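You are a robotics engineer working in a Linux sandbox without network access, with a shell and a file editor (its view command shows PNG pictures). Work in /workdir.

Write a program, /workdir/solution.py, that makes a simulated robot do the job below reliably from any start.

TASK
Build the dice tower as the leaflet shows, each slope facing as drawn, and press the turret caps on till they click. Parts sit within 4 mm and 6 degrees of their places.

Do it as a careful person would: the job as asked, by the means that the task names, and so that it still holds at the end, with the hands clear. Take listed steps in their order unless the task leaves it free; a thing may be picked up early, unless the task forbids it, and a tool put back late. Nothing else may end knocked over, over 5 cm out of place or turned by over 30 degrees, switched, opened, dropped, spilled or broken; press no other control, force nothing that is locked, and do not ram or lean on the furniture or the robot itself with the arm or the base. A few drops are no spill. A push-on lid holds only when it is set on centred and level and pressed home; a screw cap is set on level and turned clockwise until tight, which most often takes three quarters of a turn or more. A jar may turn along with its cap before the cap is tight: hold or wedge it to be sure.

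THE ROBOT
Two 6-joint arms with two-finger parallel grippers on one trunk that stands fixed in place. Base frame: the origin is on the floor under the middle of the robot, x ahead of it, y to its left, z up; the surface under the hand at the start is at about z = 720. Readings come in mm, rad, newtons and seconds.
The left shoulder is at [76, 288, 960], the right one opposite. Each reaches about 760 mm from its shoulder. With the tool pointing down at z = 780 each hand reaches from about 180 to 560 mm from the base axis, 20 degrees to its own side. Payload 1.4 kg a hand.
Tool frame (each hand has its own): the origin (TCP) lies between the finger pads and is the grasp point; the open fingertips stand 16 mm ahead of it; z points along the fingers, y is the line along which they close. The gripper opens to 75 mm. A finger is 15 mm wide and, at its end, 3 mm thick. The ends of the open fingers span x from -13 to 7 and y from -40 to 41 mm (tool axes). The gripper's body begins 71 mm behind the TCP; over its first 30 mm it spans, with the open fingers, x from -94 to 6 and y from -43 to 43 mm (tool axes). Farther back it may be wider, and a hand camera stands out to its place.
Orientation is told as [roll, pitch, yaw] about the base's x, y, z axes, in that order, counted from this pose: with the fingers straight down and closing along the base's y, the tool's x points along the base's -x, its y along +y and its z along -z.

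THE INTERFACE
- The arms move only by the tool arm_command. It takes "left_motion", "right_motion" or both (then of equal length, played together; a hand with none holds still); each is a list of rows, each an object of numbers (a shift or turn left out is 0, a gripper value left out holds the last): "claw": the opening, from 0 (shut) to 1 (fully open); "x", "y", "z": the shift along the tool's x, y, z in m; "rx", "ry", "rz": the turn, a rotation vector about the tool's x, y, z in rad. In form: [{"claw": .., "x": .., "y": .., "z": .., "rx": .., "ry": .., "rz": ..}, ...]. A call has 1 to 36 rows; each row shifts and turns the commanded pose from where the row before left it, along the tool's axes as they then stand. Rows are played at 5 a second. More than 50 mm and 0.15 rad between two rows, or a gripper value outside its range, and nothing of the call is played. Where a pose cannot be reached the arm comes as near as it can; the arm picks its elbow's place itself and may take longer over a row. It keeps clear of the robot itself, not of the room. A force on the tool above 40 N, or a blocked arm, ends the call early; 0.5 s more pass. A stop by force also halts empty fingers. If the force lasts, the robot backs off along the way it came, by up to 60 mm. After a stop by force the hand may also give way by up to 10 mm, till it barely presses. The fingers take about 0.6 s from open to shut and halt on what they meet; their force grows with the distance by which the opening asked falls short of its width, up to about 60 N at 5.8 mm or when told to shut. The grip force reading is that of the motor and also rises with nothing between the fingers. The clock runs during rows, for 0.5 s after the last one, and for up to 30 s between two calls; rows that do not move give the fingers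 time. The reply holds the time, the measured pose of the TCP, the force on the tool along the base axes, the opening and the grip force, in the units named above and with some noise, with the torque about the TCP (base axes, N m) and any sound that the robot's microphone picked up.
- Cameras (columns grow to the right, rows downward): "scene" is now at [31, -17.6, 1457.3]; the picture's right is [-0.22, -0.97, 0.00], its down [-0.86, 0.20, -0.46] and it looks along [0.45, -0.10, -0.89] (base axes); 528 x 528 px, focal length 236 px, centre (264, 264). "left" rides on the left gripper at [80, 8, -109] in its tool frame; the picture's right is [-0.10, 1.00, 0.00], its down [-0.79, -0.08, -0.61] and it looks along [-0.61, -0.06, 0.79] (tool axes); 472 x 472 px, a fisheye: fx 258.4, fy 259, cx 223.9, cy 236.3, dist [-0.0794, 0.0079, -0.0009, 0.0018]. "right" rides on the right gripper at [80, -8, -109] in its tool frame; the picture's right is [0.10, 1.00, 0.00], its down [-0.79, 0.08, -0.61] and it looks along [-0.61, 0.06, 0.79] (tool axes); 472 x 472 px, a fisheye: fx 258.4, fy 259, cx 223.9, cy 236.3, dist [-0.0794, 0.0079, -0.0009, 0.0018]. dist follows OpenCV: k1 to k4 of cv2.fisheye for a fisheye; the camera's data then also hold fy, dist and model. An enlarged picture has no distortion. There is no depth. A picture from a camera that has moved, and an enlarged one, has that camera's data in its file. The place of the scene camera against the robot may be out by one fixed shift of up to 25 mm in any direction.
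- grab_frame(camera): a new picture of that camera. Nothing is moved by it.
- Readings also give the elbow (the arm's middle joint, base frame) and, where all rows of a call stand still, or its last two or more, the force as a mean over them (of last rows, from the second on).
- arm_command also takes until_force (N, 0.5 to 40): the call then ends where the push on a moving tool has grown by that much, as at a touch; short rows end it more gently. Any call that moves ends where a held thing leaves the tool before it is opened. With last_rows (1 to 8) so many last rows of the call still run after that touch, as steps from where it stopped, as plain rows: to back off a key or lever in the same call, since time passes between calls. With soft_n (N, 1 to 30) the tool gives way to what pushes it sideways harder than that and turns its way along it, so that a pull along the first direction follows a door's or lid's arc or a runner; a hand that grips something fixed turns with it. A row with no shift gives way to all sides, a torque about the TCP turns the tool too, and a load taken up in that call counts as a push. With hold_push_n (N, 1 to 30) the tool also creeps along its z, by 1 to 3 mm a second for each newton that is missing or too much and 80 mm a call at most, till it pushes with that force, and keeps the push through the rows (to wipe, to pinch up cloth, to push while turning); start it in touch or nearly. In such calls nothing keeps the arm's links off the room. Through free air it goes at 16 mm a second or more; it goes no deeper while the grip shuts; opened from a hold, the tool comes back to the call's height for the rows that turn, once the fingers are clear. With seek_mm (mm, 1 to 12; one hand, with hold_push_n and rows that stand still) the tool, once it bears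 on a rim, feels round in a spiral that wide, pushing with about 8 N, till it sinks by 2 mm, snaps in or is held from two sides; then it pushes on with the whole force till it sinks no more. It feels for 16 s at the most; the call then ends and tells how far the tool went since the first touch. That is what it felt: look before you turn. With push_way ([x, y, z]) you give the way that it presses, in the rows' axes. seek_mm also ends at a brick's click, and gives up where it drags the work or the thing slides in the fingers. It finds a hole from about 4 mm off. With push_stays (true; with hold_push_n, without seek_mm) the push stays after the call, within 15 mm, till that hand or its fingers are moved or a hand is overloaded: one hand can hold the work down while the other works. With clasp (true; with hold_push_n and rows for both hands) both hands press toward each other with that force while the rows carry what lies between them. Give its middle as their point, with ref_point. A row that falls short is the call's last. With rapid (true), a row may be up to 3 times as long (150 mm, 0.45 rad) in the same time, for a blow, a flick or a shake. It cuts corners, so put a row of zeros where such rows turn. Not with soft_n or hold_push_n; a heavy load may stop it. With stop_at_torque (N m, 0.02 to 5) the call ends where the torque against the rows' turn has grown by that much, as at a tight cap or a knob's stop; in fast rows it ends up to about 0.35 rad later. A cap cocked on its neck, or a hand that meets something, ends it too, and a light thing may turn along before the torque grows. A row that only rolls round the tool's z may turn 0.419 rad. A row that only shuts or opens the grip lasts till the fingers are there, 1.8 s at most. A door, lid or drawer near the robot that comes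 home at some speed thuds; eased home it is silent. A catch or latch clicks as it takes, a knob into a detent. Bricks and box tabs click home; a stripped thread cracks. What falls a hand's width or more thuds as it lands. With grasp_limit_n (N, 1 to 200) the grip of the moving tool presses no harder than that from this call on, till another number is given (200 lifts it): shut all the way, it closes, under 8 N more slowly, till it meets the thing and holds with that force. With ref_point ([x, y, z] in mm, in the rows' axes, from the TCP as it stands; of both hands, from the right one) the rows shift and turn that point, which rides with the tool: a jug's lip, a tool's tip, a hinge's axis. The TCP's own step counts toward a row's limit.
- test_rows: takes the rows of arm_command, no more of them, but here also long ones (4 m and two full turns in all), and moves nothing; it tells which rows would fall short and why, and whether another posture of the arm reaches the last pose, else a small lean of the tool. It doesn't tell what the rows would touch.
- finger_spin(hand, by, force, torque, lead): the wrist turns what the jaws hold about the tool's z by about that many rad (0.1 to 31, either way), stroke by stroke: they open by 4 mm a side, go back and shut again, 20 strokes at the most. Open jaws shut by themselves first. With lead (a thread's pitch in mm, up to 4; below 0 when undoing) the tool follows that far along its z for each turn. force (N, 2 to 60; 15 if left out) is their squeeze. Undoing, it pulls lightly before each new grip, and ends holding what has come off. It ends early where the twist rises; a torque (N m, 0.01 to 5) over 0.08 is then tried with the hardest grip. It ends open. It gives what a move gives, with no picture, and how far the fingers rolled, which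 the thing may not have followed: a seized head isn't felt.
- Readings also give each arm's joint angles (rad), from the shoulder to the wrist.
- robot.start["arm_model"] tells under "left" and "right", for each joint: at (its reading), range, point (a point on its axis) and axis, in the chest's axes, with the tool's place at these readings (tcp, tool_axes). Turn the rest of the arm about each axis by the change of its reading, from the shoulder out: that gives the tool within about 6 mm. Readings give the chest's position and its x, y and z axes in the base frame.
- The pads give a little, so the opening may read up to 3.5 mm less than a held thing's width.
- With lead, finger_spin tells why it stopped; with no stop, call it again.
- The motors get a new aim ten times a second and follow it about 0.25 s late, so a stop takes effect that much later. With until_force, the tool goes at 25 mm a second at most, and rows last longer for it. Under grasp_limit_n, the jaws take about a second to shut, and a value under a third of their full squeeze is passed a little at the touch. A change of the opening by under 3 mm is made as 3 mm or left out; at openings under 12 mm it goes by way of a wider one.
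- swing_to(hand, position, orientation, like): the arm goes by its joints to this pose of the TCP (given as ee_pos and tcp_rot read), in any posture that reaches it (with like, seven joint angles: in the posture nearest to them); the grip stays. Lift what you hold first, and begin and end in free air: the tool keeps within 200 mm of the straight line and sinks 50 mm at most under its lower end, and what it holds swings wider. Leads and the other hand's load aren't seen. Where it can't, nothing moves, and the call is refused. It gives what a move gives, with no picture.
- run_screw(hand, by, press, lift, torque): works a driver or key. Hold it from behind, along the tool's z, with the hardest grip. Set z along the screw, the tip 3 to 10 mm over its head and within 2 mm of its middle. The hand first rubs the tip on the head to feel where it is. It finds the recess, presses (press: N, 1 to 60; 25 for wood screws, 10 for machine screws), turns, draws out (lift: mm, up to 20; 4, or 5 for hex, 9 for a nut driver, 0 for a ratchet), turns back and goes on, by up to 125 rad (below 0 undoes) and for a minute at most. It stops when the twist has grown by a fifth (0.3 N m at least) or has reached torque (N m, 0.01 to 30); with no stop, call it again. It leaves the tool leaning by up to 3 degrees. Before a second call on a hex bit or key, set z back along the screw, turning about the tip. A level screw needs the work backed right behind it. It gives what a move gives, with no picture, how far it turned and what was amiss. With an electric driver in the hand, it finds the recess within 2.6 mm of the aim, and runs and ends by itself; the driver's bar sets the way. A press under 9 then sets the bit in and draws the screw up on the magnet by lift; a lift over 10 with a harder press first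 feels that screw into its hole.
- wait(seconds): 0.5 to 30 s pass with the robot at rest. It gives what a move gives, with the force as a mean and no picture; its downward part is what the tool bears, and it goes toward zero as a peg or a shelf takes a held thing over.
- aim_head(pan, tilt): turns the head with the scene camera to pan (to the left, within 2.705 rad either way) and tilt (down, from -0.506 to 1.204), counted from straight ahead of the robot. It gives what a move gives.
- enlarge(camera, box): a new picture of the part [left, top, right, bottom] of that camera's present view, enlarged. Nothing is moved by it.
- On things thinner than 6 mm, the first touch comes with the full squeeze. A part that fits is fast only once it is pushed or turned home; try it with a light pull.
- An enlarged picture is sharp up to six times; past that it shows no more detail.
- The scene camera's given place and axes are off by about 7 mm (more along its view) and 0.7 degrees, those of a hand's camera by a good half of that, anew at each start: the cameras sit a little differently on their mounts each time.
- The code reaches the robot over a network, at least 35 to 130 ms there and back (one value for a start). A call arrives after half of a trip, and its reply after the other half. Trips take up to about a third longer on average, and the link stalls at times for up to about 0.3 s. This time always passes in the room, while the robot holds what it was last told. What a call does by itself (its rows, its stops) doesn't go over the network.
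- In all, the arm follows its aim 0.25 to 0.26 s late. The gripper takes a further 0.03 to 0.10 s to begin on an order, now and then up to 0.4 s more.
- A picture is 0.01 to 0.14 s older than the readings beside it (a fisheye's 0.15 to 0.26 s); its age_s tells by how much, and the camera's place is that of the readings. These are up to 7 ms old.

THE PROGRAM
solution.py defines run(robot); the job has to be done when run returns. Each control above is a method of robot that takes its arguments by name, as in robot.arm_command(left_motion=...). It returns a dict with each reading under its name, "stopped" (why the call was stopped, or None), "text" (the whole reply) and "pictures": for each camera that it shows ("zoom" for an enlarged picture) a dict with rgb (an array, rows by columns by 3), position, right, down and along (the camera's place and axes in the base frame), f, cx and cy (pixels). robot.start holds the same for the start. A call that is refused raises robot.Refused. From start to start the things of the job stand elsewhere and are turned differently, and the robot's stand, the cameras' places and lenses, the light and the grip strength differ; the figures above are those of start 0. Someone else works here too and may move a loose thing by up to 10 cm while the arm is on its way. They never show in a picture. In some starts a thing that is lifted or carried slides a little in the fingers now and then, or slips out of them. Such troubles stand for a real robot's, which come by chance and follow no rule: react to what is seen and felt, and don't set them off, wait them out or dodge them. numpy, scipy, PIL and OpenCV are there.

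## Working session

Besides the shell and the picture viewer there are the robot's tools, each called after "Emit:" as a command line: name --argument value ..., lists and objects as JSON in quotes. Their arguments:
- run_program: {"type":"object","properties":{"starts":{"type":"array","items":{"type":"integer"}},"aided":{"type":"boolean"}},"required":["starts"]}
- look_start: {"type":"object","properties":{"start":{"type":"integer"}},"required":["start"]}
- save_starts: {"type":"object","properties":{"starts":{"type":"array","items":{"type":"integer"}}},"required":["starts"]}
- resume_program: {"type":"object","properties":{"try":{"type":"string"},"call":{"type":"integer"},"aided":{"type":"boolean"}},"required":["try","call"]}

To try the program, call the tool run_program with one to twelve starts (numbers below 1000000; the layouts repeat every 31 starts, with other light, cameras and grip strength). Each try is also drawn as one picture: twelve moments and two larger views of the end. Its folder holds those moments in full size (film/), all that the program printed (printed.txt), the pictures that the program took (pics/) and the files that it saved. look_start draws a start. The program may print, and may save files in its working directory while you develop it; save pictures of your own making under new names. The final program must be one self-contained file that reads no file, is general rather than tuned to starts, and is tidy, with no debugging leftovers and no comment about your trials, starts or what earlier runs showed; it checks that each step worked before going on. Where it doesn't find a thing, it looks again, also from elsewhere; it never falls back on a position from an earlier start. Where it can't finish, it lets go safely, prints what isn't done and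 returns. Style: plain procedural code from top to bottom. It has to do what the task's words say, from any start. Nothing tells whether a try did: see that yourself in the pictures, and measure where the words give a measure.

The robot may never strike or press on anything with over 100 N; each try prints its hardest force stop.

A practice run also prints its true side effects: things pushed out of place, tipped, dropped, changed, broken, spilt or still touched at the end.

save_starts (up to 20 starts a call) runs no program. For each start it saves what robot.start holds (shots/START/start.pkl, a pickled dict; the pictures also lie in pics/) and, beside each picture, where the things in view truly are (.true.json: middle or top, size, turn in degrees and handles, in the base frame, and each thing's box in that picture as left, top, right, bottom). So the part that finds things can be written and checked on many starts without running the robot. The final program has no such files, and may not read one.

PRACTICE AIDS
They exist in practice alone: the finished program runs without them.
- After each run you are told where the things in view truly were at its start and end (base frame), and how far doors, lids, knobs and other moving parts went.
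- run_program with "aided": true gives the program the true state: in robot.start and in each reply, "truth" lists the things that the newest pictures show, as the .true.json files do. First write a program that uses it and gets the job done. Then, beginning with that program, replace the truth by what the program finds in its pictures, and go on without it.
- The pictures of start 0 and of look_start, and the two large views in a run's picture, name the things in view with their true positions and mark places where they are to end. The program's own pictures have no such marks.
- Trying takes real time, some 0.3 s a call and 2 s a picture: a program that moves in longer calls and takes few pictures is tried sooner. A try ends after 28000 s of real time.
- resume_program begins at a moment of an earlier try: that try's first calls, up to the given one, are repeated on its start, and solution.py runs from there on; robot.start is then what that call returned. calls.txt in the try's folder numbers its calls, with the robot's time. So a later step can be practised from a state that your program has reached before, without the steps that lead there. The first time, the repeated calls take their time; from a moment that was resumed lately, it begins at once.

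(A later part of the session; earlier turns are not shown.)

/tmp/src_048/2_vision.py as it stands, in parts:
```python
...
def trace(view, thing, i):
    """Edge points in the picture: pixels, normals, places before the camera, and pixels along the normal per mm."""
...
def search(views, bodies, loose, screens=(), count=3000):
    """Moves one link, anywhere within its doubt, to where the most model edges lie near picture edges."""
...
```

```bash
cd /workdir; cat src/8_track.py
```

```text
# ---------------------------------------------------------------- keeping track of the parts

def the_base():
    return all_of("base")[0]


def built_in():
    return [thing for thing in world.things if thing.step]


def open_steps():
    return [step for step in STEPS if all(part.step is not step for part in built_in())]


def loose_parts():
    return [thing for thing in world.things
            if thing.kind in HOLDS and thing.kind != "base" and not thing.step and not holder_of(thing)]


def set_pose(part, pose):
    part.pose = pose
    if part.kind == "base":
        for thing in built_in():
            thing.pose = pose @ thing.seat


def middle_of(part):
    return moved(part.pose, KINDS[part.kind].model.middle)


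def marks_on(part):
    edges = KINDS[part.kind].model.edges
    return moved(part.pose, edges[::len(edges) // 40 + 1])


def things_besides(*parts):
    things = world.things + [thing for arm in world.arms for thing in arm_things(arm)]
    return [thing for thing in things if thing not in parts]


def screens_besides(*parts):
    return as_screens(things_besides(*parts))


def find_again(view, part, mm, degrees, good=0.55, trust=0.035):
    """Looks for a part near where it was, also as lying level, then a little farther off; tells whether it is there."""
    screens, level = screens_besides(part), None if part.racked else levelled(part.kind, part.pose)
    for scale in (1, 3):
        starts = [(part.pose, scale * degrees, 0)] + [(level, (0.6, 0.6, scale * degrees), 0.06)] * (level is not None)
        fits = [(*identify([view], part.kind, pose, np.multiply(scale, mm), doubt, screens, 0.25, 1 if part.racked else trust),
                 bonus) for pose, doubt, bonus in starts]
        pose, quality, _ = max(fits, key=lambda item: item[1] + item[2])
        if quality > good:
            set_pose(part, pose)
            return True
    return False


def find_anew(view, part, rests):
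    """Looks all over a picture for a loose part that rests in one of these ways; tells whether it is there."""
    if part.racked or part.kind == "base":
        return False
    found = find_parts(view, part.kind, 1, rests, things_besides(part), 0.62)
    part.pose = found[0].pose if found else part.pose
    return bool(found)


def look_at_part(arm, part, mm, degrees, trust=1.0):
    view = hand_view(arm, moved(part.pose, KINDS[part.kind].model.corners), 6 + 3 * np.max(mm))
    return (find_again(view, part, mm, degrees, 0.62, trust) or find_anew(view, part, KINDS[part.kind].rests)
            or find_again(view, part, mm, degrees, 0.55, trust))


def watch(arm, part, marks, first_eye, postures=()):
    """Brings a hand to where its camera sees the marks on a part best, and from another side than a first eye does.

    postures: those that the other arm will take, of which the first is in the picture. Tells if there is such a place.
    """
    point, working, found = marks.mean(0), [arm_things(other(arm), joints) for joints in postures], []
    screens = [thing for thing in sum(working[:1], world.things) if thing is not part and thing.kind not in UNSEEN]
    for farthest, room in ((380, 50), (420, 42), (520, 32)):
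        options, eyes = viewpoints(arm, point, 190, farthest, sum(working, obstacles(arm)), room, 2.1)
        shares = share_in_sight(eyes, marks, screens)
        worth = (shares + 0.5 * length(np.cross(unit(eyes - point), unit(first_eye - point)))
                 - length(eyes - point) / 900 - span(options, joints_now(arm)) / 6000 + room / 200)
        found += zip(worth, options)
        if len(options) and shares[worth.argmax()] > 0.6:
            break
    if found:
        travel(arm, max(found, key=lambda item: item[0])[1])
    return bool(found)


def look_closely(part):
    """Checks with a hand's camera a part whose pose is in doubt: it may lie nearer to the head or farther from it."""
    point, eye, shape = middle_of(part), world.head[:3, 3], KINDS[part.kind].model
    for arm in sorted(world.arms, key=lambda arm: length(point - arm.root[:3, 3])):
        park(other(arm))
        if watch(arm, part, marks_on(part), eye):
            view, screens = hand_view(arm, point, 0.6 * shape.radius + 55), screens_besides(part)
            poses = [shift(*unit(eye - point) * nearer) @ part.pose for nearer in (0, 14, -14, 28, -28)]
            fits = [identify([view], part.kind, pose, 4, 5, screens, 0.3, 0.035) for pose in poses]
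            for rests, enough in ((KINDS[part.kind].rests, 0.9), (any_rests(part.kind), 0.72)):
                if max(quality for _, quality in fits) < enough and find_anew(view, part, rests):
                    fits.append(identify([view], part.kind, part.pose, 2, 2, screens, 0.3, 0.035))
            fits = [(pose, quality * possible(part.kind, pose, things_besides(part))) for pose, quality in fits
                    if length(moved(pose, shape.middle) - point) < 90]
            pose, quality = max(fits, key=lambda item: item[1] + 0.06 * (levelled(part.kind, item[0]) is not None))
            if quality > 0.55:
                part.pose, part.sure = pose, True
                return
    world.things.remove(part)
    world.mirages.append(part)
    raise Trouble(f"the {part.kind} is not where it seemed to be")


def search_for(view, kind, rests, good):
    """Looks for the parts of a kind that are not accounted for, resting in one of the given ways."""
    missing = sum(step.kind == kind for step in STEPS) - len(all_of(kind))
    for part in find_parts(view, kind, missing, rests, world.things, good) if missing > 0 else []:
        part.pose, part.sure = settled(kind, part.pose), False
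        world.things.append(part)
        find_again(view, part, (3, 3, 0.5), 2)


def search_table(view, good):
    """Looks for all parts that are not accounted for: first as resting level, then as lying anyhow."""
    kinds = ("crown", "chute", "ramp", "cap", "post")
    for kind in kinds:
        upright, *others = KINDS[kind].rests
        for rests in ([upright, *others],) if kind == "cap" else ([upright], others):
            search_for(view, kind, rests, good)
    for kind in (*kinds, "fence", "gate", "wall", "window"):
        search_for(view, kind, any_rests(kind), 0.68)


def hunt(kind):
    """Looks for a lost part that may lean or lie on something: with the head, then with the hands' cameras."""
    rests, known = any_rests(kind), len(all_of(kind))
    for arm in world.arms:
        park(arm)
    search_for(overview(), kind, rests, 0.5)
    for (x, y), arm in product(((480, 80), (330, 330), (560, 330), (260, 30)), world.arms):
        if len(all_of(kind)) > known:
            return
        park(other(arm))
        point = np.array([x, y * arm.side, TABLE])
        postures, eyes = viewpoints(arm, point, 300, 420, obstacles(arm), 50)
        if len(postures):
            travel(arm, postures[(unit(eyes - point)[:, 2] + world.dice.uniform(0, 0.3, len(eyes))).argmax()])
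            search_for(hand_view(arm, point, 230), kind, rests, 0.5)
    if len(all_of(kind)) == known:
        world.mirages = []
        raise Trouble(f"a {kind} is missing")


def find_tower(view):
    """Looks over the whole table for the base with all that has been built on it."""
    base, parts = the_base(), built_in()
    pieces = [solid(moved(part.seat, piece.points), piece.paint) for part in parts for piece in KINDS[part.kind].model.solids]
    KINDS["tower"] = kind_of(model(base_pieces() + pieces, 4.0), "brown")
    found = find_parts(view, "tower", 1, [UPRIGHT], all_of("rack") + all_of("leaflet"), unsure=4)
    if not found:
        raise Trouble("the base is not to be seen")
    set_pose(base, found[0].pose)


def survey():
    """With the arms out of the way, checks where everything is and looks for what has gone astray."""
    for arm in world.arms:
        park(arm)
    view = overview()
    if not holder_of(the_base()) and not find_again(view, the_base(), (3, 3, 1), 1):
        find_tower(view)
    for part in loose_parts():
        before, screens = part.pose, [thing for thing in world.things if thing is not part and thing.kind not in UNSEEN]
        if find_again(view, part, (3, 3, 1.5), 2.5, 0.5):
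            if near(part.kind, before, part.pose, 7, 6):
                part.pose = before
            else:
                part.sure = part.racked = False
        elif (part.failures or not part.racked) and share_in_sight(world.head[None, :3, 3], marks_on(part), screens)[0] > 0.6:
            world.things.remove(part)
    search_table(view, 0.72)


def first_survey(tilt):
    """Finds the base and the rack, calibrates the arms and the cameras on them, and finds the loose parts."""
    for arm in world.arms:
        park(arm)
    world.things = all_of("mast") + all_of("trunk")
    world.robot.aim_head(pan=0.0, tilt=tilt)
    note(world.robot.wait(seconds=0.5))
    world.head = camera_pose(world.robot.grab_frame(camera="scene")["pictures"]["scene"])
    view = overview()
    map_table(view)
    found = [part for kind in ("base", "full_rack") for part in find_parts(view, kind, 1, [UPRIGHT], world.things, unsure=12)]
    if len(found) < 2:
        raise Trouble("the base and the rack are not to be seen")
    base, rack = found
    base_as_seen, clutter = base.pose, new_thing("clutter", shift(0, 0, TABLE))
    world.things += [base, rack, clutter]
    calibrate_arms(base)
    view = overview()
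    calibrate_head(view, base, rack, base_as_seen)
    world.things.remove(clutter)
    rack.kind = "rack"
    map_table(view)
    take_stock(view, rack)
    search_table(view, 0.55)
    for part in loose_parts():
        part.sure = levelled(part.kind, part.pose) is not None


def get_bearings():
    for tilt in (1.0, 0.92, 1.08, 1.0):
        try:
            return first_survey(tilt)
        except (Trouble, ValueError) as trouble:
            print(f"Trying again: {trouble}.")
    raise Trouble("the parts are not to be seen")
```

```bash
cd /workdir; sed -n '1,49p' runs/048_start59/trace.txt | grep search_table | cut -c1-600; sed -n '725,880p' runs/048_start59/trace.txt | grep -v "route\|back_off" | cut -c1-230
```

```text
  48  100.7  = search_table post@[350 -238 728 -1 0] post@[349 -293 728 -1 0] post@[348 -348 728 -1 0] post@[347 -403 728 -1 0] wall@[530 -241 728 -1 0] window@[529 -296 728 -1 0] wall@[528 -351 728 -1 0] gate@[527 -406 728 -1 0] fence@[414 -279 728 89 0] crown@[563 229 727 5 0] chute@[442 24 720 -98 0] chute@[387 278 727 100 0] ramp@[341 67 720 -62 0] cap@[778 335 731 95 90] cap@[495 386 739 163 90] cap@[311 221 731 58 89] cap@[468 354 739 -70 90] cpu 10.7
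 904 1633.4 do_step  15
 904 1633.4  = plan_hop None cap@[778 335 731 95 90]
 904 1633.4  = plan_hop None cap@[778 335 731 95 90]
 904 1633.4  drag cap@[778 335 731 95 90] left T[793 325 744 64]  
 906 1645.7   = set_fingers 0.0 -> 0.0
 910 1657.7   = look_at_part True q 0.86 [-1.5 3.4 1.5][0.7 0.1 1.9] tilt 90.7
 911 1660.0   = line_up 2.48 in 0
 913 1664.6   let_go left 50 
 915 1667.9    = set_fingers 13.0 -> 12.9
 917 1670.1   = look_at_part True q 0.40 [19.5 2.1 0.5][-22.0 178.6 2.9] tilt 91.8
 917 1670.1  RAISE do_step Replan() 
 917 1670.1 do_step  15
 917 1670.1  = plan_hop None cap@[756 336 731 -83 90]
 917 1670.1  = plan_hop left grasp[5 3 15 30] T[748 320 741 51] place[457 292 739 -117] T[454 277 752 9] 3 q[0.01 1.48 0.56 0.21 -0.09 -0.07][-0.12 1.01 1.28 0.99 -0.05 0.35] cpu 2.7
 917 1670.1  take left cap@[756 336 731 -83 90] 30.50 T[748 320 741 51] 
 918 1678.8   = set_fingers 50.5 -> 50.0
 921 1685.4   = look_at_part True q 0.82 [-0.9 4.0 6.0][0.4 0.1 -1.3] tilt 90.4
 922 1687.2   = line_up 2.04 in 1
 924 1689.5   = look_at_part True q 0.80 [-0.9 0.8 -1.7][0.1 0.0 0.5] tilt 90.5
 926 1692.8   = line_up 0.49 in 2
 927 1694.4   = set_fingers 0.0 -> 0.0
 927 1694.4   RAISE take Trouble('the fingers have missed the cap') 
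 930 1699.5  = set_fingers 38.3 -> 38.2
 930 1699.5 survey  
 937 1705.7  = search_table fence@[414 -279 728 89 0] cpu 8.5
 937 1705.7 do_step  15
 937 1705.7  hunt cap 
 945 1729.5 do_step  15
 945 1729.5  look_closely cap@[809 355 744 -136 76] 
 951 1765.4   RAISE look_closely Trouble('the cap is not where it seemed to be') 
 952 1769.7  = set_fingers 46.2 -> 46.2
 952 1769.7 survey  
 960 1779.1  = search_table fence@[414 -279 728 89 0] cpu 9.9
 960 1779.1 do_step  15
 960 1779.1  hunt cap 
 966 1779.1 do_step  15
 966 1779.1  look_closely cap@[490 -187 766 -93 137] 
 973 1837.6   RAISE look_closely ValueError('max() iterable argument is empty') Traceback (most recent call last):
  File "solution.py", line 2589, in outer
    try: r = inner(*a, **k)
             ~~~~~^^^^^^^^^
  File "solution.py", line 1735, in look_closely
    pose, quality = max(fits, key=lambda item: item[1] + 0.06 * (levelled(part.kind, item[0]) is not None))
                    ~~~^^^^^^^^^^^^^^^^^^^^^^^^^^^^^^^^^^^^^^^^^^^^^^^^^^^^^^^^^^^^^^^^^^^^^^^^^^^^^^^^^^^^
ValueError: max() iterable argument is empty

 974 1840.2  = set_fingers 54.2 -> 54.2
 974 1840.2 survey  
 981 1847.6  = search_table fence@[414 -279 728 89 0] cap@[823 368 742 -175 89] cpu 0.0
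 981 1847.6 do_step  15
 981 1847.6  look_closely cap@[823 368 742 -175 89] 
 986 1876.2  RAISE do_step Replan() 
 986 1876.2 do_step  15
 986 1876.2  = plan_hop None cap@[835 381 731 -102 90]
 986 1876.2  = plan_hop None cap@[835 381 731 -102 90]
 986 1876.2  RAISE do_step Trouble('no way to take the cap') 
 987 1886.4  = set_fingers 62.2 -> 62.2
 987 1886.4 survey  
 994 1894.4  = search_table fence@[414 -279 728 89 0] cap@[837 374 729 -105 90] cpu 0.0
 994 1894.4 do_step  15
 994 1894.4  look_closely cap@[837 374 729 -105 90] 
1000 1923.4   RAISE look_closely Trouble('the cap is not where it seemed to be') 
1001 1930.0  = set_fingers 70.2 -> 70.2
1001 1930.0 survey  
1009 1939.4  = search_table fence@[414 -279 728 89 0] cpu 9.5
1009 1939.4 do_step  15
1009 1939.4  hunt cap 
1020 1980.8 do_step  15
1020 1980.8  look_closely cap@[813 351 743 176 90] 
1027 2021.5  RAISE do_step Replan() 
1027 2021.5 do_step  15
1027 2021.5  = plan_hop None cap@[831 371 738 104 91]
1027 2021.5  = plan_hop None cap@[831 371 738 104 91]
1027 2021.5  RAISE do_step Trouble('no way to take the cap') 
1027 2021.5 survey  
1035 2038.0  = search_table fence@[414 -279 728 89 0] cap@[831 371 738 104 91] cpu 0.0
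1035 2038.0 do_step  15
1035 2038.0  look_closely cap@[831 371 738 104 91] 
1041 2063.9  RAISE do_step Replan() 
1041 2063.9 do_step  15
1041 2063.9  = plan_hop None cap@[834 376 731 -104 90]
1041 2063.9  = plan_hop None cap@[834 376 731 -104 90]
1041 2063.9  RAISE do_step Trouble('no way to take the cap') 
1041 2063.9 survey  
1049 2081.2  = search_table fence@[414 -279 728 89 0] cap@[834 376 731 -104 90] cpu 0.0
1049 2081.2 do_step  15
1049 2081.2  look_closely cap@[834 376 731 -104 90] 
1055 2111.0   RAISE look_closely Trouble('the cap is not where it seemed to be') 
1055 2111.0 survey  
1063 2125.0  = search_table fence@[414 -279 728 89 0] cpu 8.8
1063 2125.0 do_step  15
1063 2125.0  hunt cap 
1069 2125.0 do_step  15
1069 2125.0  look_closely cap@[514 -73 743 -93 135] 
1076 2171.4   RAISE look_closely Trouble('the cap is not where it seemed to be') 
```

View /workdir/runs/048_start59/film.png

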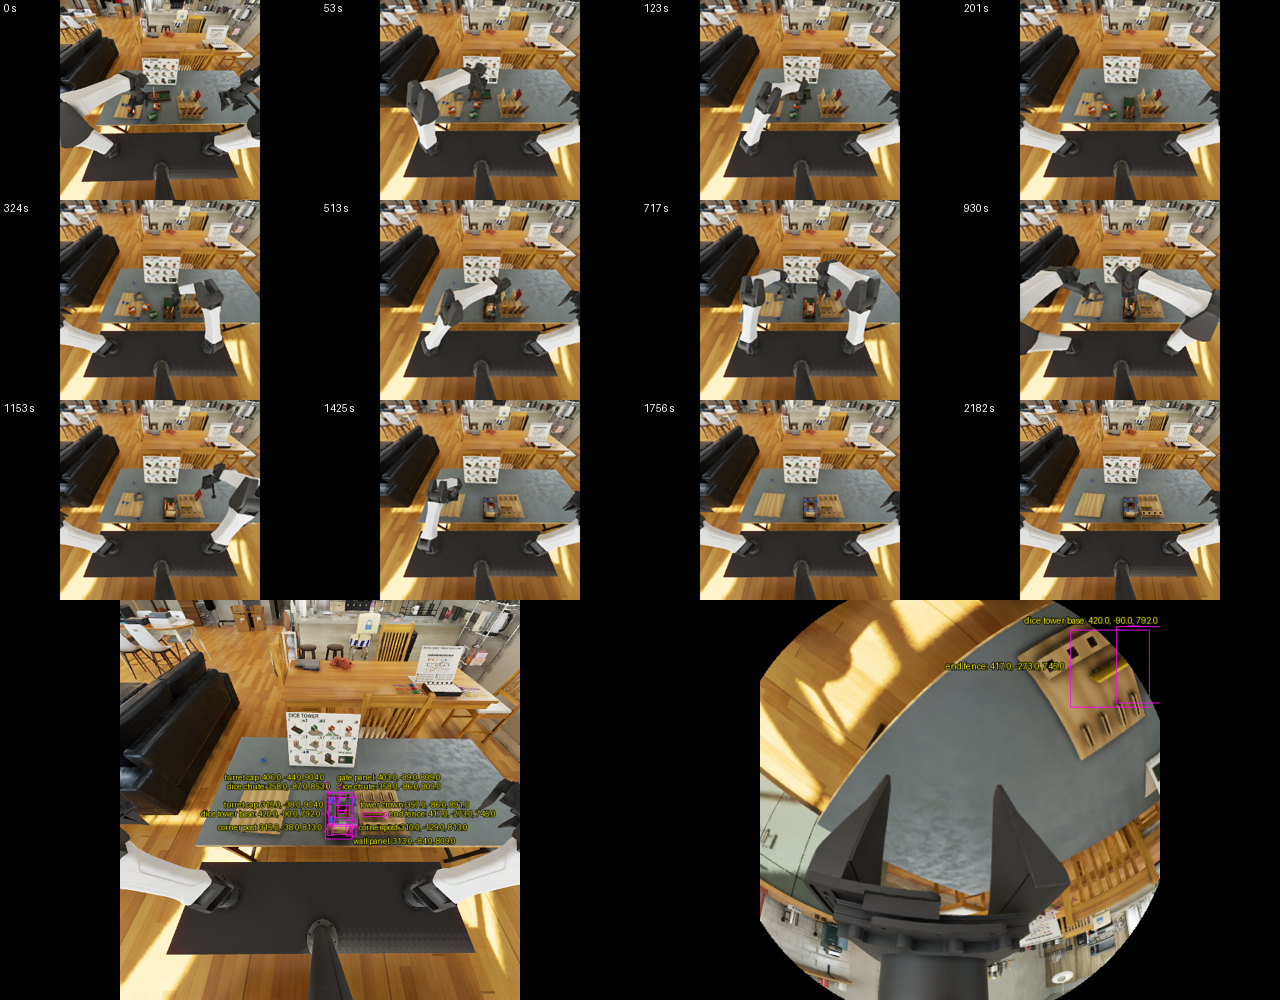

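```bash
cd /workdir; ls runs/048_start59/pics | awk -F_ '$1>=905 && $1<=932' | grep png; cat tools/rp.py | head -30; grep -n "take\|plan_hop\|drag\|RAISE\|set_fingers\|look_at_part" runs/043_start28/trace.txt | tail -30 | cut -c1-220
```

```text
905_zoom.png
908_zoom.png
913_zoom.png
915_zoom.png
922_zoom.png
929_zoom.png
931_zoom.png
"""rp.py run:n ... : replays the look whose result line in trace.txt has call number n"""
from sol import *
ims=[]
for item in sys.argv[1:]:
    run,n=item.split(':'); s=[s for s in states(run) if s[0]<int(n) and s[2].startswith(('look','find_in'))][-1]; args=restore(run,s); LAST.all=[]
    try: r=globals()[s[2]](*args)
    except Trouble as e: r=e
    print(item,s[2],r if not isinstance(r,tuple) else r[1],[' '.join('%.0f/%d'%(b.agree*100,b.count) for b in f[1]) for f in LAST.all]); ims+=overlays(max(LAST.all,key=lambda f:f[1][-1].agree))
mont(ims,'/workdir/v/a.png',3 if len(ims)!=4 else 2,520)
2:  48  101.3 = plan_hop None cap@[778 338 731 94 90]
3:  48  101.3 drag cap@[778 338 731 94 90] left T[793 329 744 64]  
4:  49  110.2  = set_fingers 0.0 -> 0.0
7:  52  117.4  = look_at_part True q 0.87 [-1.3 2.7 2.0][1.1 0.1 3.1] tilt 91.1 vs truth [315.2 -21.2 -6.3]
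14:  57  127.7   = set_fingers 13.0 -> 12.9
16:  59  129.9  = look_at_part True q 0.28 [19.7 2.1 1.0][-22.9 178.4 3.6] tilt 92.3 vs truth [294.2 -23.0 -7.6]
17:  59  129.9 = plan_hop None cap@[755 339 731 -83 90]
18:  59  129.9 = plan_hop None cap@[755 339 731 -83 90]
19:  59  129.9 drag cap@[755 339 731 -83 90] left T[771 330 741 50]  
20:  60  138.4  = set_fingers 0.0 -> 0.0
23:  63  141.9  = look_at_part True q 0.81 [-0.4 2.5 6.5][2.8 0.4 0.0] tilt 92.8 vs truth [293.8 -20.5 -2.2]
31:  69  153.6   = set_fingers 13.0 -> 12.9
33:  71  155.8  = look_at_part True q 0.36 [21.2 2.2 1.4][-20.7 178.7 4.2] tilt 92.7 vs truth [276.3 -23.4 -7.3]
34:  71  155.8 = plan_hop left grasp[4 -3 15 33] T[736 325 740 49] place[398 -68 731 -130] T[390 -80 741 20] 2 q[0.03 1.41 0.70 0.18 0.07 0.30][-0.85 1.00 1.31 0.49 0.07 0.21] cpu 1.8
35:  71  155.8 take left cap@[738 339 731 -84 90] 32.83 T[736 325 740 49] 
36:  72  161.5  = set_fingers 52.8 -> 53.0
39:  75  168.8  = look_at_part True q 0.84 [-0.1 -1.3 0.3][0.5 0.1 -1.7] tilt 90.5 vs truth [275.8 -24.6 -7.8]
43:  78  173.1  = look_at_part True q 0.68 [0.4 2.6 -0.2][0.0 0.0 0.3] tilt 90.5 vs truth [276.3 -22.1 -8.0]
47:  81  178.0  = set_fingers 0.0 -> 31.7
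60:  90  198.2   = set_fingers 41.2 -> 41.7
62:  92  200.4  = look_at_part True q 0.78 [0.4 1.0 1.5][-0.7 0.6 -0.1] tilt 89.0 vs truth [93.4 -291.5 4.7]
63:  92  200.4 = plan_hop right grasp[2 0 12 22] T[386 -82 737 52] place[419 -127 720 -146] T[416 -122 739 38] 1 q[0.49 0.66 2.50 -0.89 -0.30 -0.25][0.81 1.01 1.63 0.66 0.65 -1.31] cpu 1.3
66:  93  210.7 take right cap@[398 -68 731 50 90] 22 T[386 -82 737 52] 
67:  94  212.3  = set_fingers 42.0 -> 42.0
70:  98  224.0  = look_at_part True q 0.96 [0.5 1.6 0.7][0.4 -0.3 0.5] tilt 90.5 vs truth [94.0 -290.0 0.5]
74: 101  228.0  = look_at_part True q 0.75 [-0.5 -1.2 0.0][-0.3 0.3 -0.1] tilt 90.0 vs truth [93.6 -291.1 0.6]
79: 105  233.1  = look_at_part True q 0.74 [-0.1 0.3 -0.3][0.2 -0.1 -0.0] tilt 90.2 vs truth [93.5 -290.8 0.3]
83: 108  238.0  = set_fingers 0.0 -> 20.0
97: 119  261.2   = set_fingers 29.5 -> 30.0
99: 121  263.4  = look_at_part True q 1.00 [-1.8 -2.4 0.8][-0.2 0.2 -0.0] tilt 0.8 vs truth [125.1 -340.3 5.1]
```

```bash
cd /workdir; sed -n '900,935p' runs/048_start59/calls.txt | cut -c1-110; ls runs/048_start59/pics | grep png | wc -l; cd tools; python3 rp.py 048_start59:910 048_start59:917 048_start59:921 048_start59:924
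```

```text
900 1631.0 s arm_command
901 1633.4 s arm_command
902 1633.4 s enlarge
903 1633.5 s enlarge
904 1633.6 s enlarge
905 1644.1 s arm_command
906 1645.7 s arm_command
907 1653.6 s arm_command
908 1657.0 s arm_command
909 1657.7 s swing_to
910 1657.8 s enlarge
911 1660.0 s arm_command
912 1662.0 s arm_command
913 1664.6 s arm_command
914 1666.4 s arm_command
915 1667.9 s arm_command
916 1670.1 s arm_command
917 1670.1 s enlarge
918 1678.8 s arm_command
919 1684.7 s arm_command
920 1685.4 s swing_to
921 1685.5 s enlarge
922 1687.2 s arm_command
923 1689.5 s arm_command
924 1689.6 s enlarge
925 1691.3 s arm_command
926 1692.8 s arm_command
927 1694.4 s arm_command
928 1696.2 s arm_command
929 1698.0 s arm_command
930 1699.5 s arm_command
931 1705.7 s arm_command
932 1705.8 s enlarge
933 1705.8 s enlarge
934 1705.9 s enlarge
935 1706.0 s enlarge
433
048_start59:910 look_at_part True ['89/83', '87/82']
048_start59:917 look_at_part True ['32/84', '36/84', '45/82', '35/84', '92/83', '48/113', '45/104', '42/83', '42/81', '47/126', '41/102']
048_start59:921 look_at_part True ['90/79', '84/79']
048_start59:924 look_at_part True ['78/79', '84/79']
```

View /workdir/v/a.png

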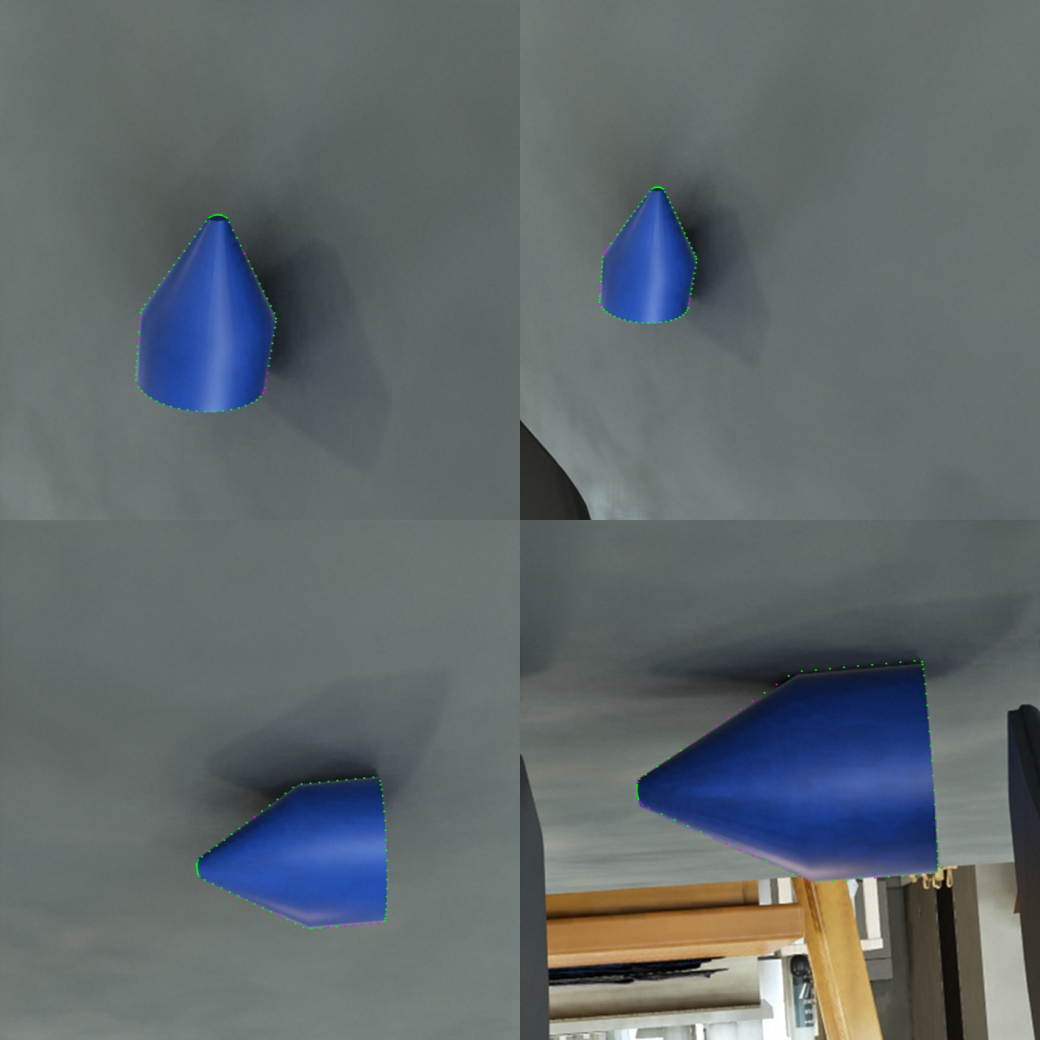

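```bash
cd /workdir; cat > tools/capstat.py <<'E'
import glob,re,collections,sys
S=collections.defaultdict(list)
for f in sorted(glob.glob('/workdir/runs/0*/trace.txt')):
    run=f.split('/')[-2]
    if int(run[:3])<int(sys.argv[1]): continue
    L=open(f).read().split('\n')
    for i,l in enumerate(L):
        m=re.search(r' take (\w+) cap@\[(.*?)\] (\S+) T\[(.*?)\]',l)
        if not m: continue
        res='?';gap=None
        for k in L[i+1:i+40]:
            g=re.search(r'set_fingers 0.0 -> (\S+)',k)
            if g: gap=float(g.group(1))
            if 'RAISE' in k: res=k.split('RAISE')[1][:60]; break
            if 'let_go' in k or 'hover_at' in k or 'post_watch' in k: res='ok'; break
        S[round(float(m.group(3)),1)].append((res,gap,run,l.split()[0],m.group(2),m.group(4)))
for w,v in sorted(S.items()):
    print(w,len(v),collections.Counter(x[0] for x in v))
    for x in v:
        if (x[0]!='ok' and 'Replan' not in x[0]) or w!=22: print('    ',x)
E
python3 tools/capstat.py 20
```

```text
22.0 377 Counter({'ok': 354, ' take Replan() ': 8, " take Trouble('the cap is not where it was') ": 5, " build_in Trouble('the right arm did not get there (stopped ": 4, " build_in Trouble('the left arm did not get there (stopped i": 3, " set_down Trouble('the left arm did not get there (stopped i": 1, ' set_down Replan() ': 1, " set_down Trouble('the right arm did not get there (stopped ": 1})
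     (" build_in Trouble('the right arm did not get there (stopped ", 20.5, '029_start73', '706', '374 85 720 129 0', '372 84 741 13')
     (" set_down Trouble('the left arm did not get there (stopped i", 20.1, '030_start69', '739', '439 121 739 78 90', '443 137 745 52')
     (" build_in Trouble('the right arm did not get there (stopped ", 20.7, '030_start69', '839', '272 -213 720 133 0', '273 -214 741 8')
     (" take Trouble('the cap is not where it was') ", None, '030_start69', '924', '242 333 731 115 90', '247 321 741 23')
     (" take Trouble('the cap is not where it was') ", None, '030_start69', '1024', '369 353 732 -35 56', '367 351 749 17')
     (" build_in Trouble('the left arm did not get there (stopped i", 20.7, '031_start21', '741', '545 172 728 112 0', '541 172 748 18')
     (" take Trouble('the cap is not where it was') ", None, '031_start22', '749', '532 271 728 138 0', '529 272 749 13')
     (" build_in Trouble('the left arm did not get there (stopped i", 20.2, '031_start23', '940', '441 288 728 -72 0', '438 289 749 17')
     (" build_in Trouble('the right arm did not get there (stopped ", 20.3, '031_start30', '795', '290 109 728 -147 0', '289 107 749 12')
     (" set_down Trouble('the right arm did not get there (stopped ", 19.9, '031_start30', '956', '345 281 739 76 90', '341 265 745 52')
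     (" take Trouble('the cap is not where it was') ", None, '031_start30', '1148', '559 425 731 -158 90', '543 418 737 52')
     (" build_in Trouble('the left arm did not get there (stopped i", 20.0, '048_start82', '892', '520 213 728 114 0', '518 213 749 12')
     (" take Trouble('the cap is not where it was') ", None, '048_start88', '737', '493 277 728 115 0', '490 277 749 17')
     (" build_in Trouble('the right arm did not get there (stopped ", 20.0, '048_start91', '1031', '457 23 720 -148 0', '455 22 741 13')
24.5 3 Counter({" take Trouble('the fingers have missed the cap') ": 3})
     (" take Trouble('the fingers have missed the cap') ", 20.2, '048_start91', '1056', '748 -260 743 -10 116', '746 -263 746 56')
     (" take Trouble('the fingers have missed the cap') ", 19.4, '048_start91', '1081', '752 -256 736 8 119', '748 -253 739 53')
     (" take Trouble('the fingers have missed the cap') ", 19.4, '048_start91', '1192', '754 -258 736 -9 119', '751 -260 739 52')
25.5 1 Counter({' take Replan() ': 1})
     (' take Replan() ', None, '031_start30', '1075', '568 425 740 -5 92', '558 423 750 22')
30.5 8 Counter({'ok': 7, " take Trouble('the fingers have missed the cap') ": 1})
     ('ok', 30.2, '029_start67', '872', '736 342 731 -79 90', '731 325 738 50')
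     ('ok', 30.1, '030_start71', '883', '707 418 731 143 90', '690 421 738 50')
     ('ok', 30.0, '030_start75', '774', '274 -5 731 -32 90', '265 9 738 45')
     ('ok', 30.1, '031_start24', '726', '685 96 731 -97 90', '679 112 738 50')
     ('ok', 30.1, '031_start30', '915', '640 286 731 93 90', '634 301 740 35')
     (" take Trouble('the fingers have missed the cap') ", 0.0, '048_start59', '917', '756 336 731 -83 90', '748 320 741 51')
     ('ok', 30.2, '048_start61', '963', '643 283 731 -88 90', '636 298 740 35')
     ('ok', 30.2, '048_start86', '687', '685 97 731 -97 90', '679 113 738 50')
32.8 2 Counter({'ok': 2})
     ('ok', 31.6, '030_start79', '975', '759 435 731 56 90', '738 426 740 52')
     ('ok', 31.7, '043_start28', '71', '738 339 731 -84 90', '736 325 740 49')
```

```bash
cd /workdir; grep -n "RAISE" runs/048_start91/trace.txt | cut -c1-160; tools/s 048_start91 1031 1290 200 | grep -v "back_off\|line_up\|route"
```

```text
277: 400  705.7   RAISE take Trouble('the post is not where it was') 
303: 433  762.4     RAISE hover_at Trouble('something keeps the post from its place') 
321: 460  814.7     RAISE hover_at Trouble('something keeps the post from its place') 
528: 768 1307.8   RAISE build_in Trouble('the left arm did not get there (stopped in row 9 (left hand): the held thing left the tool; the commanded pose is now 
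538: 778 1324.3  RAISE do_step Replan() 
763:1046 1824.2   RAISE build_in Trouble('the right arm did not get there (stopped in row 9 (right hand): the held thing left the tool; the commanded pose is no
773:1056 1841.7  RAISE do_step Replan() 
784:1068 1864.8   RAISE take Trouble('the fingers have missed the cap') 
795:1081 1886.1  RAISE do_step Replan() 
807:1096 1917.5   RAISE take Trouble('the fingers have missed the cap') 
891:1192 2101.0  RAISE do_step Replan() 
902:1204 2126.2   RAISE take Trouble('the fingers have missed the cap') 
913:1217 2147.4  RAISE do_step Replan() 
925:1229 2171.6  RAISE do_step Replan() 
1031 1796.0 take right cap@[457 23 720 -148 0] 22 T[455 22 741 13] 
1036 1808.7 = look_at_part True q 0.94 [-0.1 1.7 1.7][-0.4 1.2 0.0] tilt 1.3
1038 1811.4 = look_at_part True q 0.85 [-0.2 0.2 -0.8][-0.7 0.9 0.0] tilt 2.3
1044 1820.3 = find_in_fingers True q 0.85 grip [3.8 -1.2 21.1 -178.1 0.1 23.0]
1044 1820.3 build_in right place[415 -202 887 -12] T[413 -203 908 13] 
1045 1823.4 !! {'stopped': 'stopped in row 9 (right hand): the held thing left the tool; the commanded pose is now the measured one', 'heard': 'thud', 'stopped in row 9 (right hand)': 'the held thing 
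1046 1824.2 RAISE build_in Trouble('the right arm did not get there (stopped in row 9 (right hand): the held thing left the tool; the commanded pose is now the measured one)') 
1047 1825.5 survey 
1054 1831.9 = search_table fence@[432 -397 728 84 0] cap@[661 301 731 11 90] cap@[751 -253 736 -9 119]
1054 1831.9 do_step 14
1054 1831.9 look_closely cap@[751 -253 736 -9 119] 
1056 1841.7 RAISE do_step Replan() 
1056 1841.7 do_step 14
1056 1841.7 = plan_hop right grasp[0 1 4 25] T[746 -263 746 56] place[424 176 744 -142] T[424 173 747 52] 4 q[-0.01 1.42 0.71 0.06 -0.26 0.03][0.89 1.03 1.50 -0.29 -0.07 0.10]
1056 1841.7 take right cap@[748 -260 743 -10 116] 24.53 T[746 -263 746 56] 
1060 1852.5 = look_at_part True q 0.80 [1.4 3.5 -2.9][0.3 0.3 0.6] tilt 116.6
1063 1856.9 = look_at_part True q 0.72 [-0.5 0.4 -0.4][-0.0 -0.2 -0.0] tilt 116.4
1068 1864.8 RAISE take Trouble('the fingers have missed the cap') 
1072 1871.2 survey 
1079 1877.6 = search_table fence@[432 -397 728 84 0] cap@[661 301 731 11 90] cap@[749 -256 740 -10 116]
1079 1877.6 do_step 14
1079 1877.6 look_closely cap@[749 -256 740 -10 116] 
1081 1886.1 RAISE do_step Replan() 
1081 1886.1 do_step 14
1081 1886.1 = plan_hop None cap@[752 -256 736 8 119]
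1081 1886.1 = plan_hop right grasp[-0 -1 2 25] T[748 -253 739 53] place[391 235 744 -79] T[389 230 747 53] 4 q[0.12 1.52 0.51 0.21 0.23 0.02][0.94 1.14 1.26 -0.12 -0.40 -0.47]
1081 1886.1 take right cap@[752 -256 736 8 119] 24.53 T[748 -253 739 53] 
1085 1900.4 = look_at_part True q 0.71 [-6.3 -1.0 7.7][0.5 -3.0 0.1] tilt 116.1
1091 1909.6 = look_at_part True q 0.72 [4.2 0.3 -5.9][-0.1 0.6 0.0] tilt 116.7
1096 1917.5 RAISE take Trouble('the fingers have missed the cap') 
1100 1924.1 survey 
1107 1930.5 = search_table fence@[432 -397 728 84 0] cap@[661 301 731 11 90] cap@[752 -253 737 8 119]
1107 1930.5 do_step 14
1107 1930.5 = plan_hop left grasp[2 -0 7 22] T[663 301 739 38] place[481 219 739 -94] T[481 216 747 38] 3 q[-0.02 1.17 1.08 0.24 -0.14 -0.18][-0.04 0.88 1.55 0.73 0.66 1.62]
1107 1930.5 take left cap@[661 301 731 11 90] 22 T[663 301 739 38] 
1111 1941.9 = look_at_part True q 0.82 [-2.7 0.6 -2.5][0.0 -0.2 -0.5] tilt 89.8
1113 1944.6 = look_at_part True q 0.71 [-0.3 0.2 -0.6][-0.1 0.3 0.1] tilt 90.1
1119 1953.5 = find_in_fingers True q 0.71 grip [6.4 -0.2 3.7 -77.9 0.3 162.2]
1119 1953.5 set_down left place[481 219 739 -94] 
1121 1959.8 = find_in_fingers True q 0.71 grip [6.5 -0.2 3.5 -78.0 0.3 162.1]
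1124 1965.8 let_go left 55 
1128 1971.0 = look_at_part True q 0.82 [0.6 0.4 0.5][-0.5 0.0 0.5] tilt 89.5
1128 1971.0 do_step 14
1128 1971.0 = plan_hop left grasp[2 0 10 22] T[483 204 747 38] place[425 18 720 -52] T[418 21 735 52] 2 q[-0.51 1.28 0.99 1.19 -0.59 1.02][-0.74 0.75 2.23 -0.72 -0.28 -0.23]
1128 1971.0 take left cap@[484 219 739 86 90] 22 T[483 204 747 38] 
1132 1981.3 = look_at_part True q 0.83 [-1.7 -2.2 1.7][-0.5 0.0 -0.1] tilt 89.5
1135 1985.5 = look_at_part True q 0.75 [-0.3 0.6 -0.0][0.6 -0.0 -0.3] tilt 90.1
1139 1991.4 = find_in_fingers True q 0.75 grip [6.5 -0.0 15.7 161.4 0.3 -78.9]
1139 1991.4 set_down left place[425 18 720 -52] 
1141 1999.4 = find_in_fingers True q 0.75 grip [6.6 -0.4 15.7 -161.3 0.3 79.0]
1143 2003.8 let_go left 55 
1147 2009.1 = look_at_part True q 0.87 [2.4 -0.8 -0.1][1.4 1.1 0.0] tilt 0.8
1147 2009.1 do_step 14
1147 2009.1 = plan_hop right grasp[-0 0 13 22] T[432 12 741 8] place[416 -204 886 -12] T[415 -204 907 8] 1 q[0.74 1.09 1.11 0.90 -0.14 -1.32][0.26 0.43 1.58 0.99 -0.01 -0.04]
1148 2018.5 take right cap@[431 13 720 118 0] 22 T[432 12 741 8] 
1153 2032.0 = look_at_part True q 0.98 [2.1 5.0 1.2][-0.9 -0.6 -0.0] tilt 1.0
1156 2036.2 = look_at_part True q 0.92 [-0.2 0.2 -0.1][-0.3 -0.2 0.0] tilt 1.4
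1161 2043.8 = find_in_fingers True q 0.92 grip [1.2 -1.0 20.5 0.0 -173.0 0.5]
1161 2043.8 build_in right place[416 -204 886 -12] T[415 -204 907 8] 
1164 2054.0 = find_in_fingers True q 0.92 grip [1.0 -1.0 20.4 0.0 -174.9 -0.0]
1164 2054.0 post_watch right step14 
1165 2061.7 hover_at right step14 11 0.55 
1168 2061.7 = work 90/178 d [0.2 0.3 -0.0][1.4 -0.9 0.1] in base [46.9 -45.3 225.5 2.5 -4.4 30.0]
1172 2065.5 = work 86/182 d [0.0 0.2 -0.0][0.6 -0.4 0.0] in base [45.2 -45.9 181.2 0.4 -0.6 30.0]
1178 2071.2 = work 91/183 d [-0.0 -0.2 0.0][-0.9 0.3 -0.0] in base [46.0 -44.5 182.5 -0.3 -0.7 28.6]
1179 2074.3 = enter True h 5.8
1179 2074.3 lower_to right step14 4 
1179 2074.3 = lower_to True h 5.8
1180 2075.8 = push_on [0.0 0.0 -6.0] z 912.1 F[0.5 0.1 0.7] h 3.9
1181 2077.4 = push_on [0.0 0.0 -11.0] z 909.1 F[0.4 0.1 8.5] h 0.9
1182 2078.9 = push_on [0.0 0.0 -16.0] z 908.6 F[1.2 1.0 14.9] h 0.4
1183 2080.5 !! {'heard': 'snap'}
1183 2080.5 = push_on [0.0 0.0 -21.0] z 907.6 F[-0.5 0.4 17.8] h -0.6
1183 2080.5 let_go right 65 
1186 2085.7 check_seat right cap@[415 -203 887 16 1] step14 
1189 2085.7 = work 94/246 d [-0.4 -0.4 1.1][0.4 0.2 -0.0] in base [44.9 -45.0 168.7 -0.1 1.3 28.5]
1189 2085.7 = check_seat True 94/234
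1189 2085.7 do_step 15
1189 2085.7 look_closely cap@[752 -253 737 8 119] 
1192 2101.0 RAISE do_step Replan() 
1192 2101.0 do_step 15
1192 2101.0 = plan_hop right grasp[0 1 4 25] T[751 -260 739 52] place[452 125 744 -92] T[455 123 747 52] 4 q[0.03 1.54 0.45 0.25 -0.11 0.07][0.65 1.26 0.92 0.53 -0.82 -0.85]
1192 2101.0 take right cap@[754 -258 736 -9 119] 24.53 T[751 -260 739 52] 
1196 2113.8 = look_at_part True q 0.82 [-5.9 -0.2 8.0][-0.3 -2.6 0.1] tilt 116.6
1201 2121.4 = look_at_part True q 0.60 [3.7 2.7 -5.7][0.0 -0.2 0.1] tilt 116.4
1204 2126.2 RAISE take Trouble('the fingers have missed the cap') 
1208 2132.8 survey 
1215 2139.2 = search_table fence@[432 -397 728 84 0] cap@[758 -250 739 -9 120]
1215 2139.2 do_step 15
1215 2139.2 look_closely cap@[758 -250 739 -9 120] 
1217 2147.4 RAISE do_step Replan() 
1217 2147.4 do_step 15
1217 2147.4 = plan_hop None cap@[763 -254 736 4 119]
1217 2147.4 = plan_hop None cap@[763 -254 736 4 119]
1217 2147.4 drag cap@[763 -254 736 4 119] right T[783 -255 744 57] 
1221 2158.2 = look_at_part True q 0.75 [-2.3 -1.1 6.6][0.2 -3.2 -0.1] tilt 116.0
1225 2166.1 let_go right 50 
1229 2171.6 = look_at_part True q 0.23 [13.4 5.9 -5.1][1.6 -29.1 -0.8] tilt 90.0
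1229 2171.6 RAISE do_step Replan() 
1229 2171.6 do_step 15
1229 2171.6 = plan_hop right grasp[2 0 9 22] T[738 -252 737 52] place[374 169 739 89] T[374 172 745 52] 3 q[0.07 1.40 0.76 0.08 0.02 0.01][0.87 1.00 1.54 -0.17 -0.53 -0.47]
1229 2171.6 take right cap@[735 -252 731 3 90] 22 T[738 -252 737 52] 
1233 2182.7 = look_at_part True q 0.74 [-3.3 -2.9 2.9][0.0 -0.5 -0.2] tilt 89.5
1236 2187.0 = look_at_part True q 0.70 [1.0 -0.4 -1.8][-0.0 0.8 0.8] tilt 90.3
1241 2194.3 = find_in_fingers True q 0.70 grip [6.6 -1.0 1.7 57.1 1.9 -170.2]
1241 2194.3 set_down right place[374 169 739 89] 
1243 2202.7 = find_in_fingers True q 0.70 grip [6.8 -1.2 2.4 -57.7 2.2 170.0]
1245 2207.1 let_go right 55 
1249 2212.3 = look_at_part True q 0.75 [-0.5 0.3 1.4][0.0 0.0 -1.2] tilt 89.3
1249 2212.3 do_step 15
1249 2212.3 = plan_hop left grasp[2 -0 10 22] T[376 190 745 53] place[368 31 720 -11] T[362 29 737 37] 2 q[-0.01 0.67 2.13 0.36 0.92 1.60][-1.07 0.86 1.97 0.18 -0.64 1.78]
1251 2226.4 take left cap@[376 173 739 -92 90] 22 T[376 190 745 53] 
1255 2236.3 = look_at_part True q 0.94 [-1.9 -2.8 -2.2][-0.2 0.0 -0.4] tilt 90.2
1258 2240.5 = look_at_part True q 0.76 [-0.1 0.7 -0.5][0.0 -0.0 0.0] tilt 90.2
1263 2247.8 = find_in_fingers True q 0.76 grip [-4.5 -0.3 18.7 -0.2 146.2 0.7]
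1263 2247.8 set_down left place[368 31 720 -11] 
1265 2255.6 = find_in_fingers True q 0.76 grip [-4.0 -0.2 18.8 -0.1 148.3 0.1]
1268 2261.6 let_go left 55 
1272 2266.9 = look_at_part True q 0.99 [-1.0 0.8 0.3][0.2 1.0 0.0] tilt 0.1
1272 2266.9 do_step 15
1272 2266.9 = plan_hop right grasp[-0 -0 13 22] T[370 30 741 2] place[328 -184 887 -12] T[328 -184 908 2] 1 q[0.71 1.01 1.29 0.85 -0.03 1.26][0.57 0.15 1.95 1.04 0.03 -1.30]
1274 2282.0 take right cap@[370 30 720 59 0] 22 T[370 30 741 2] 
1279 2295.1 = look_at_part True q 0.99 [-0.7 4.1 1.8][0.2 0.4 -0.0] tilt 0.4
1282 2299.4 = look_at_part True q 0.91 [-0.8 0.7 -0.3][0.7 1.4 -0.0] tilt 2.0
1288 2308.3 = find_in_fingers True q 0.91 grip [-2.4 -1.1 21.1 126.2 126.2 2.9]
1288 2308.3 build_in right place[328 -184 887 -12] T[328 -184 908 2] 
```

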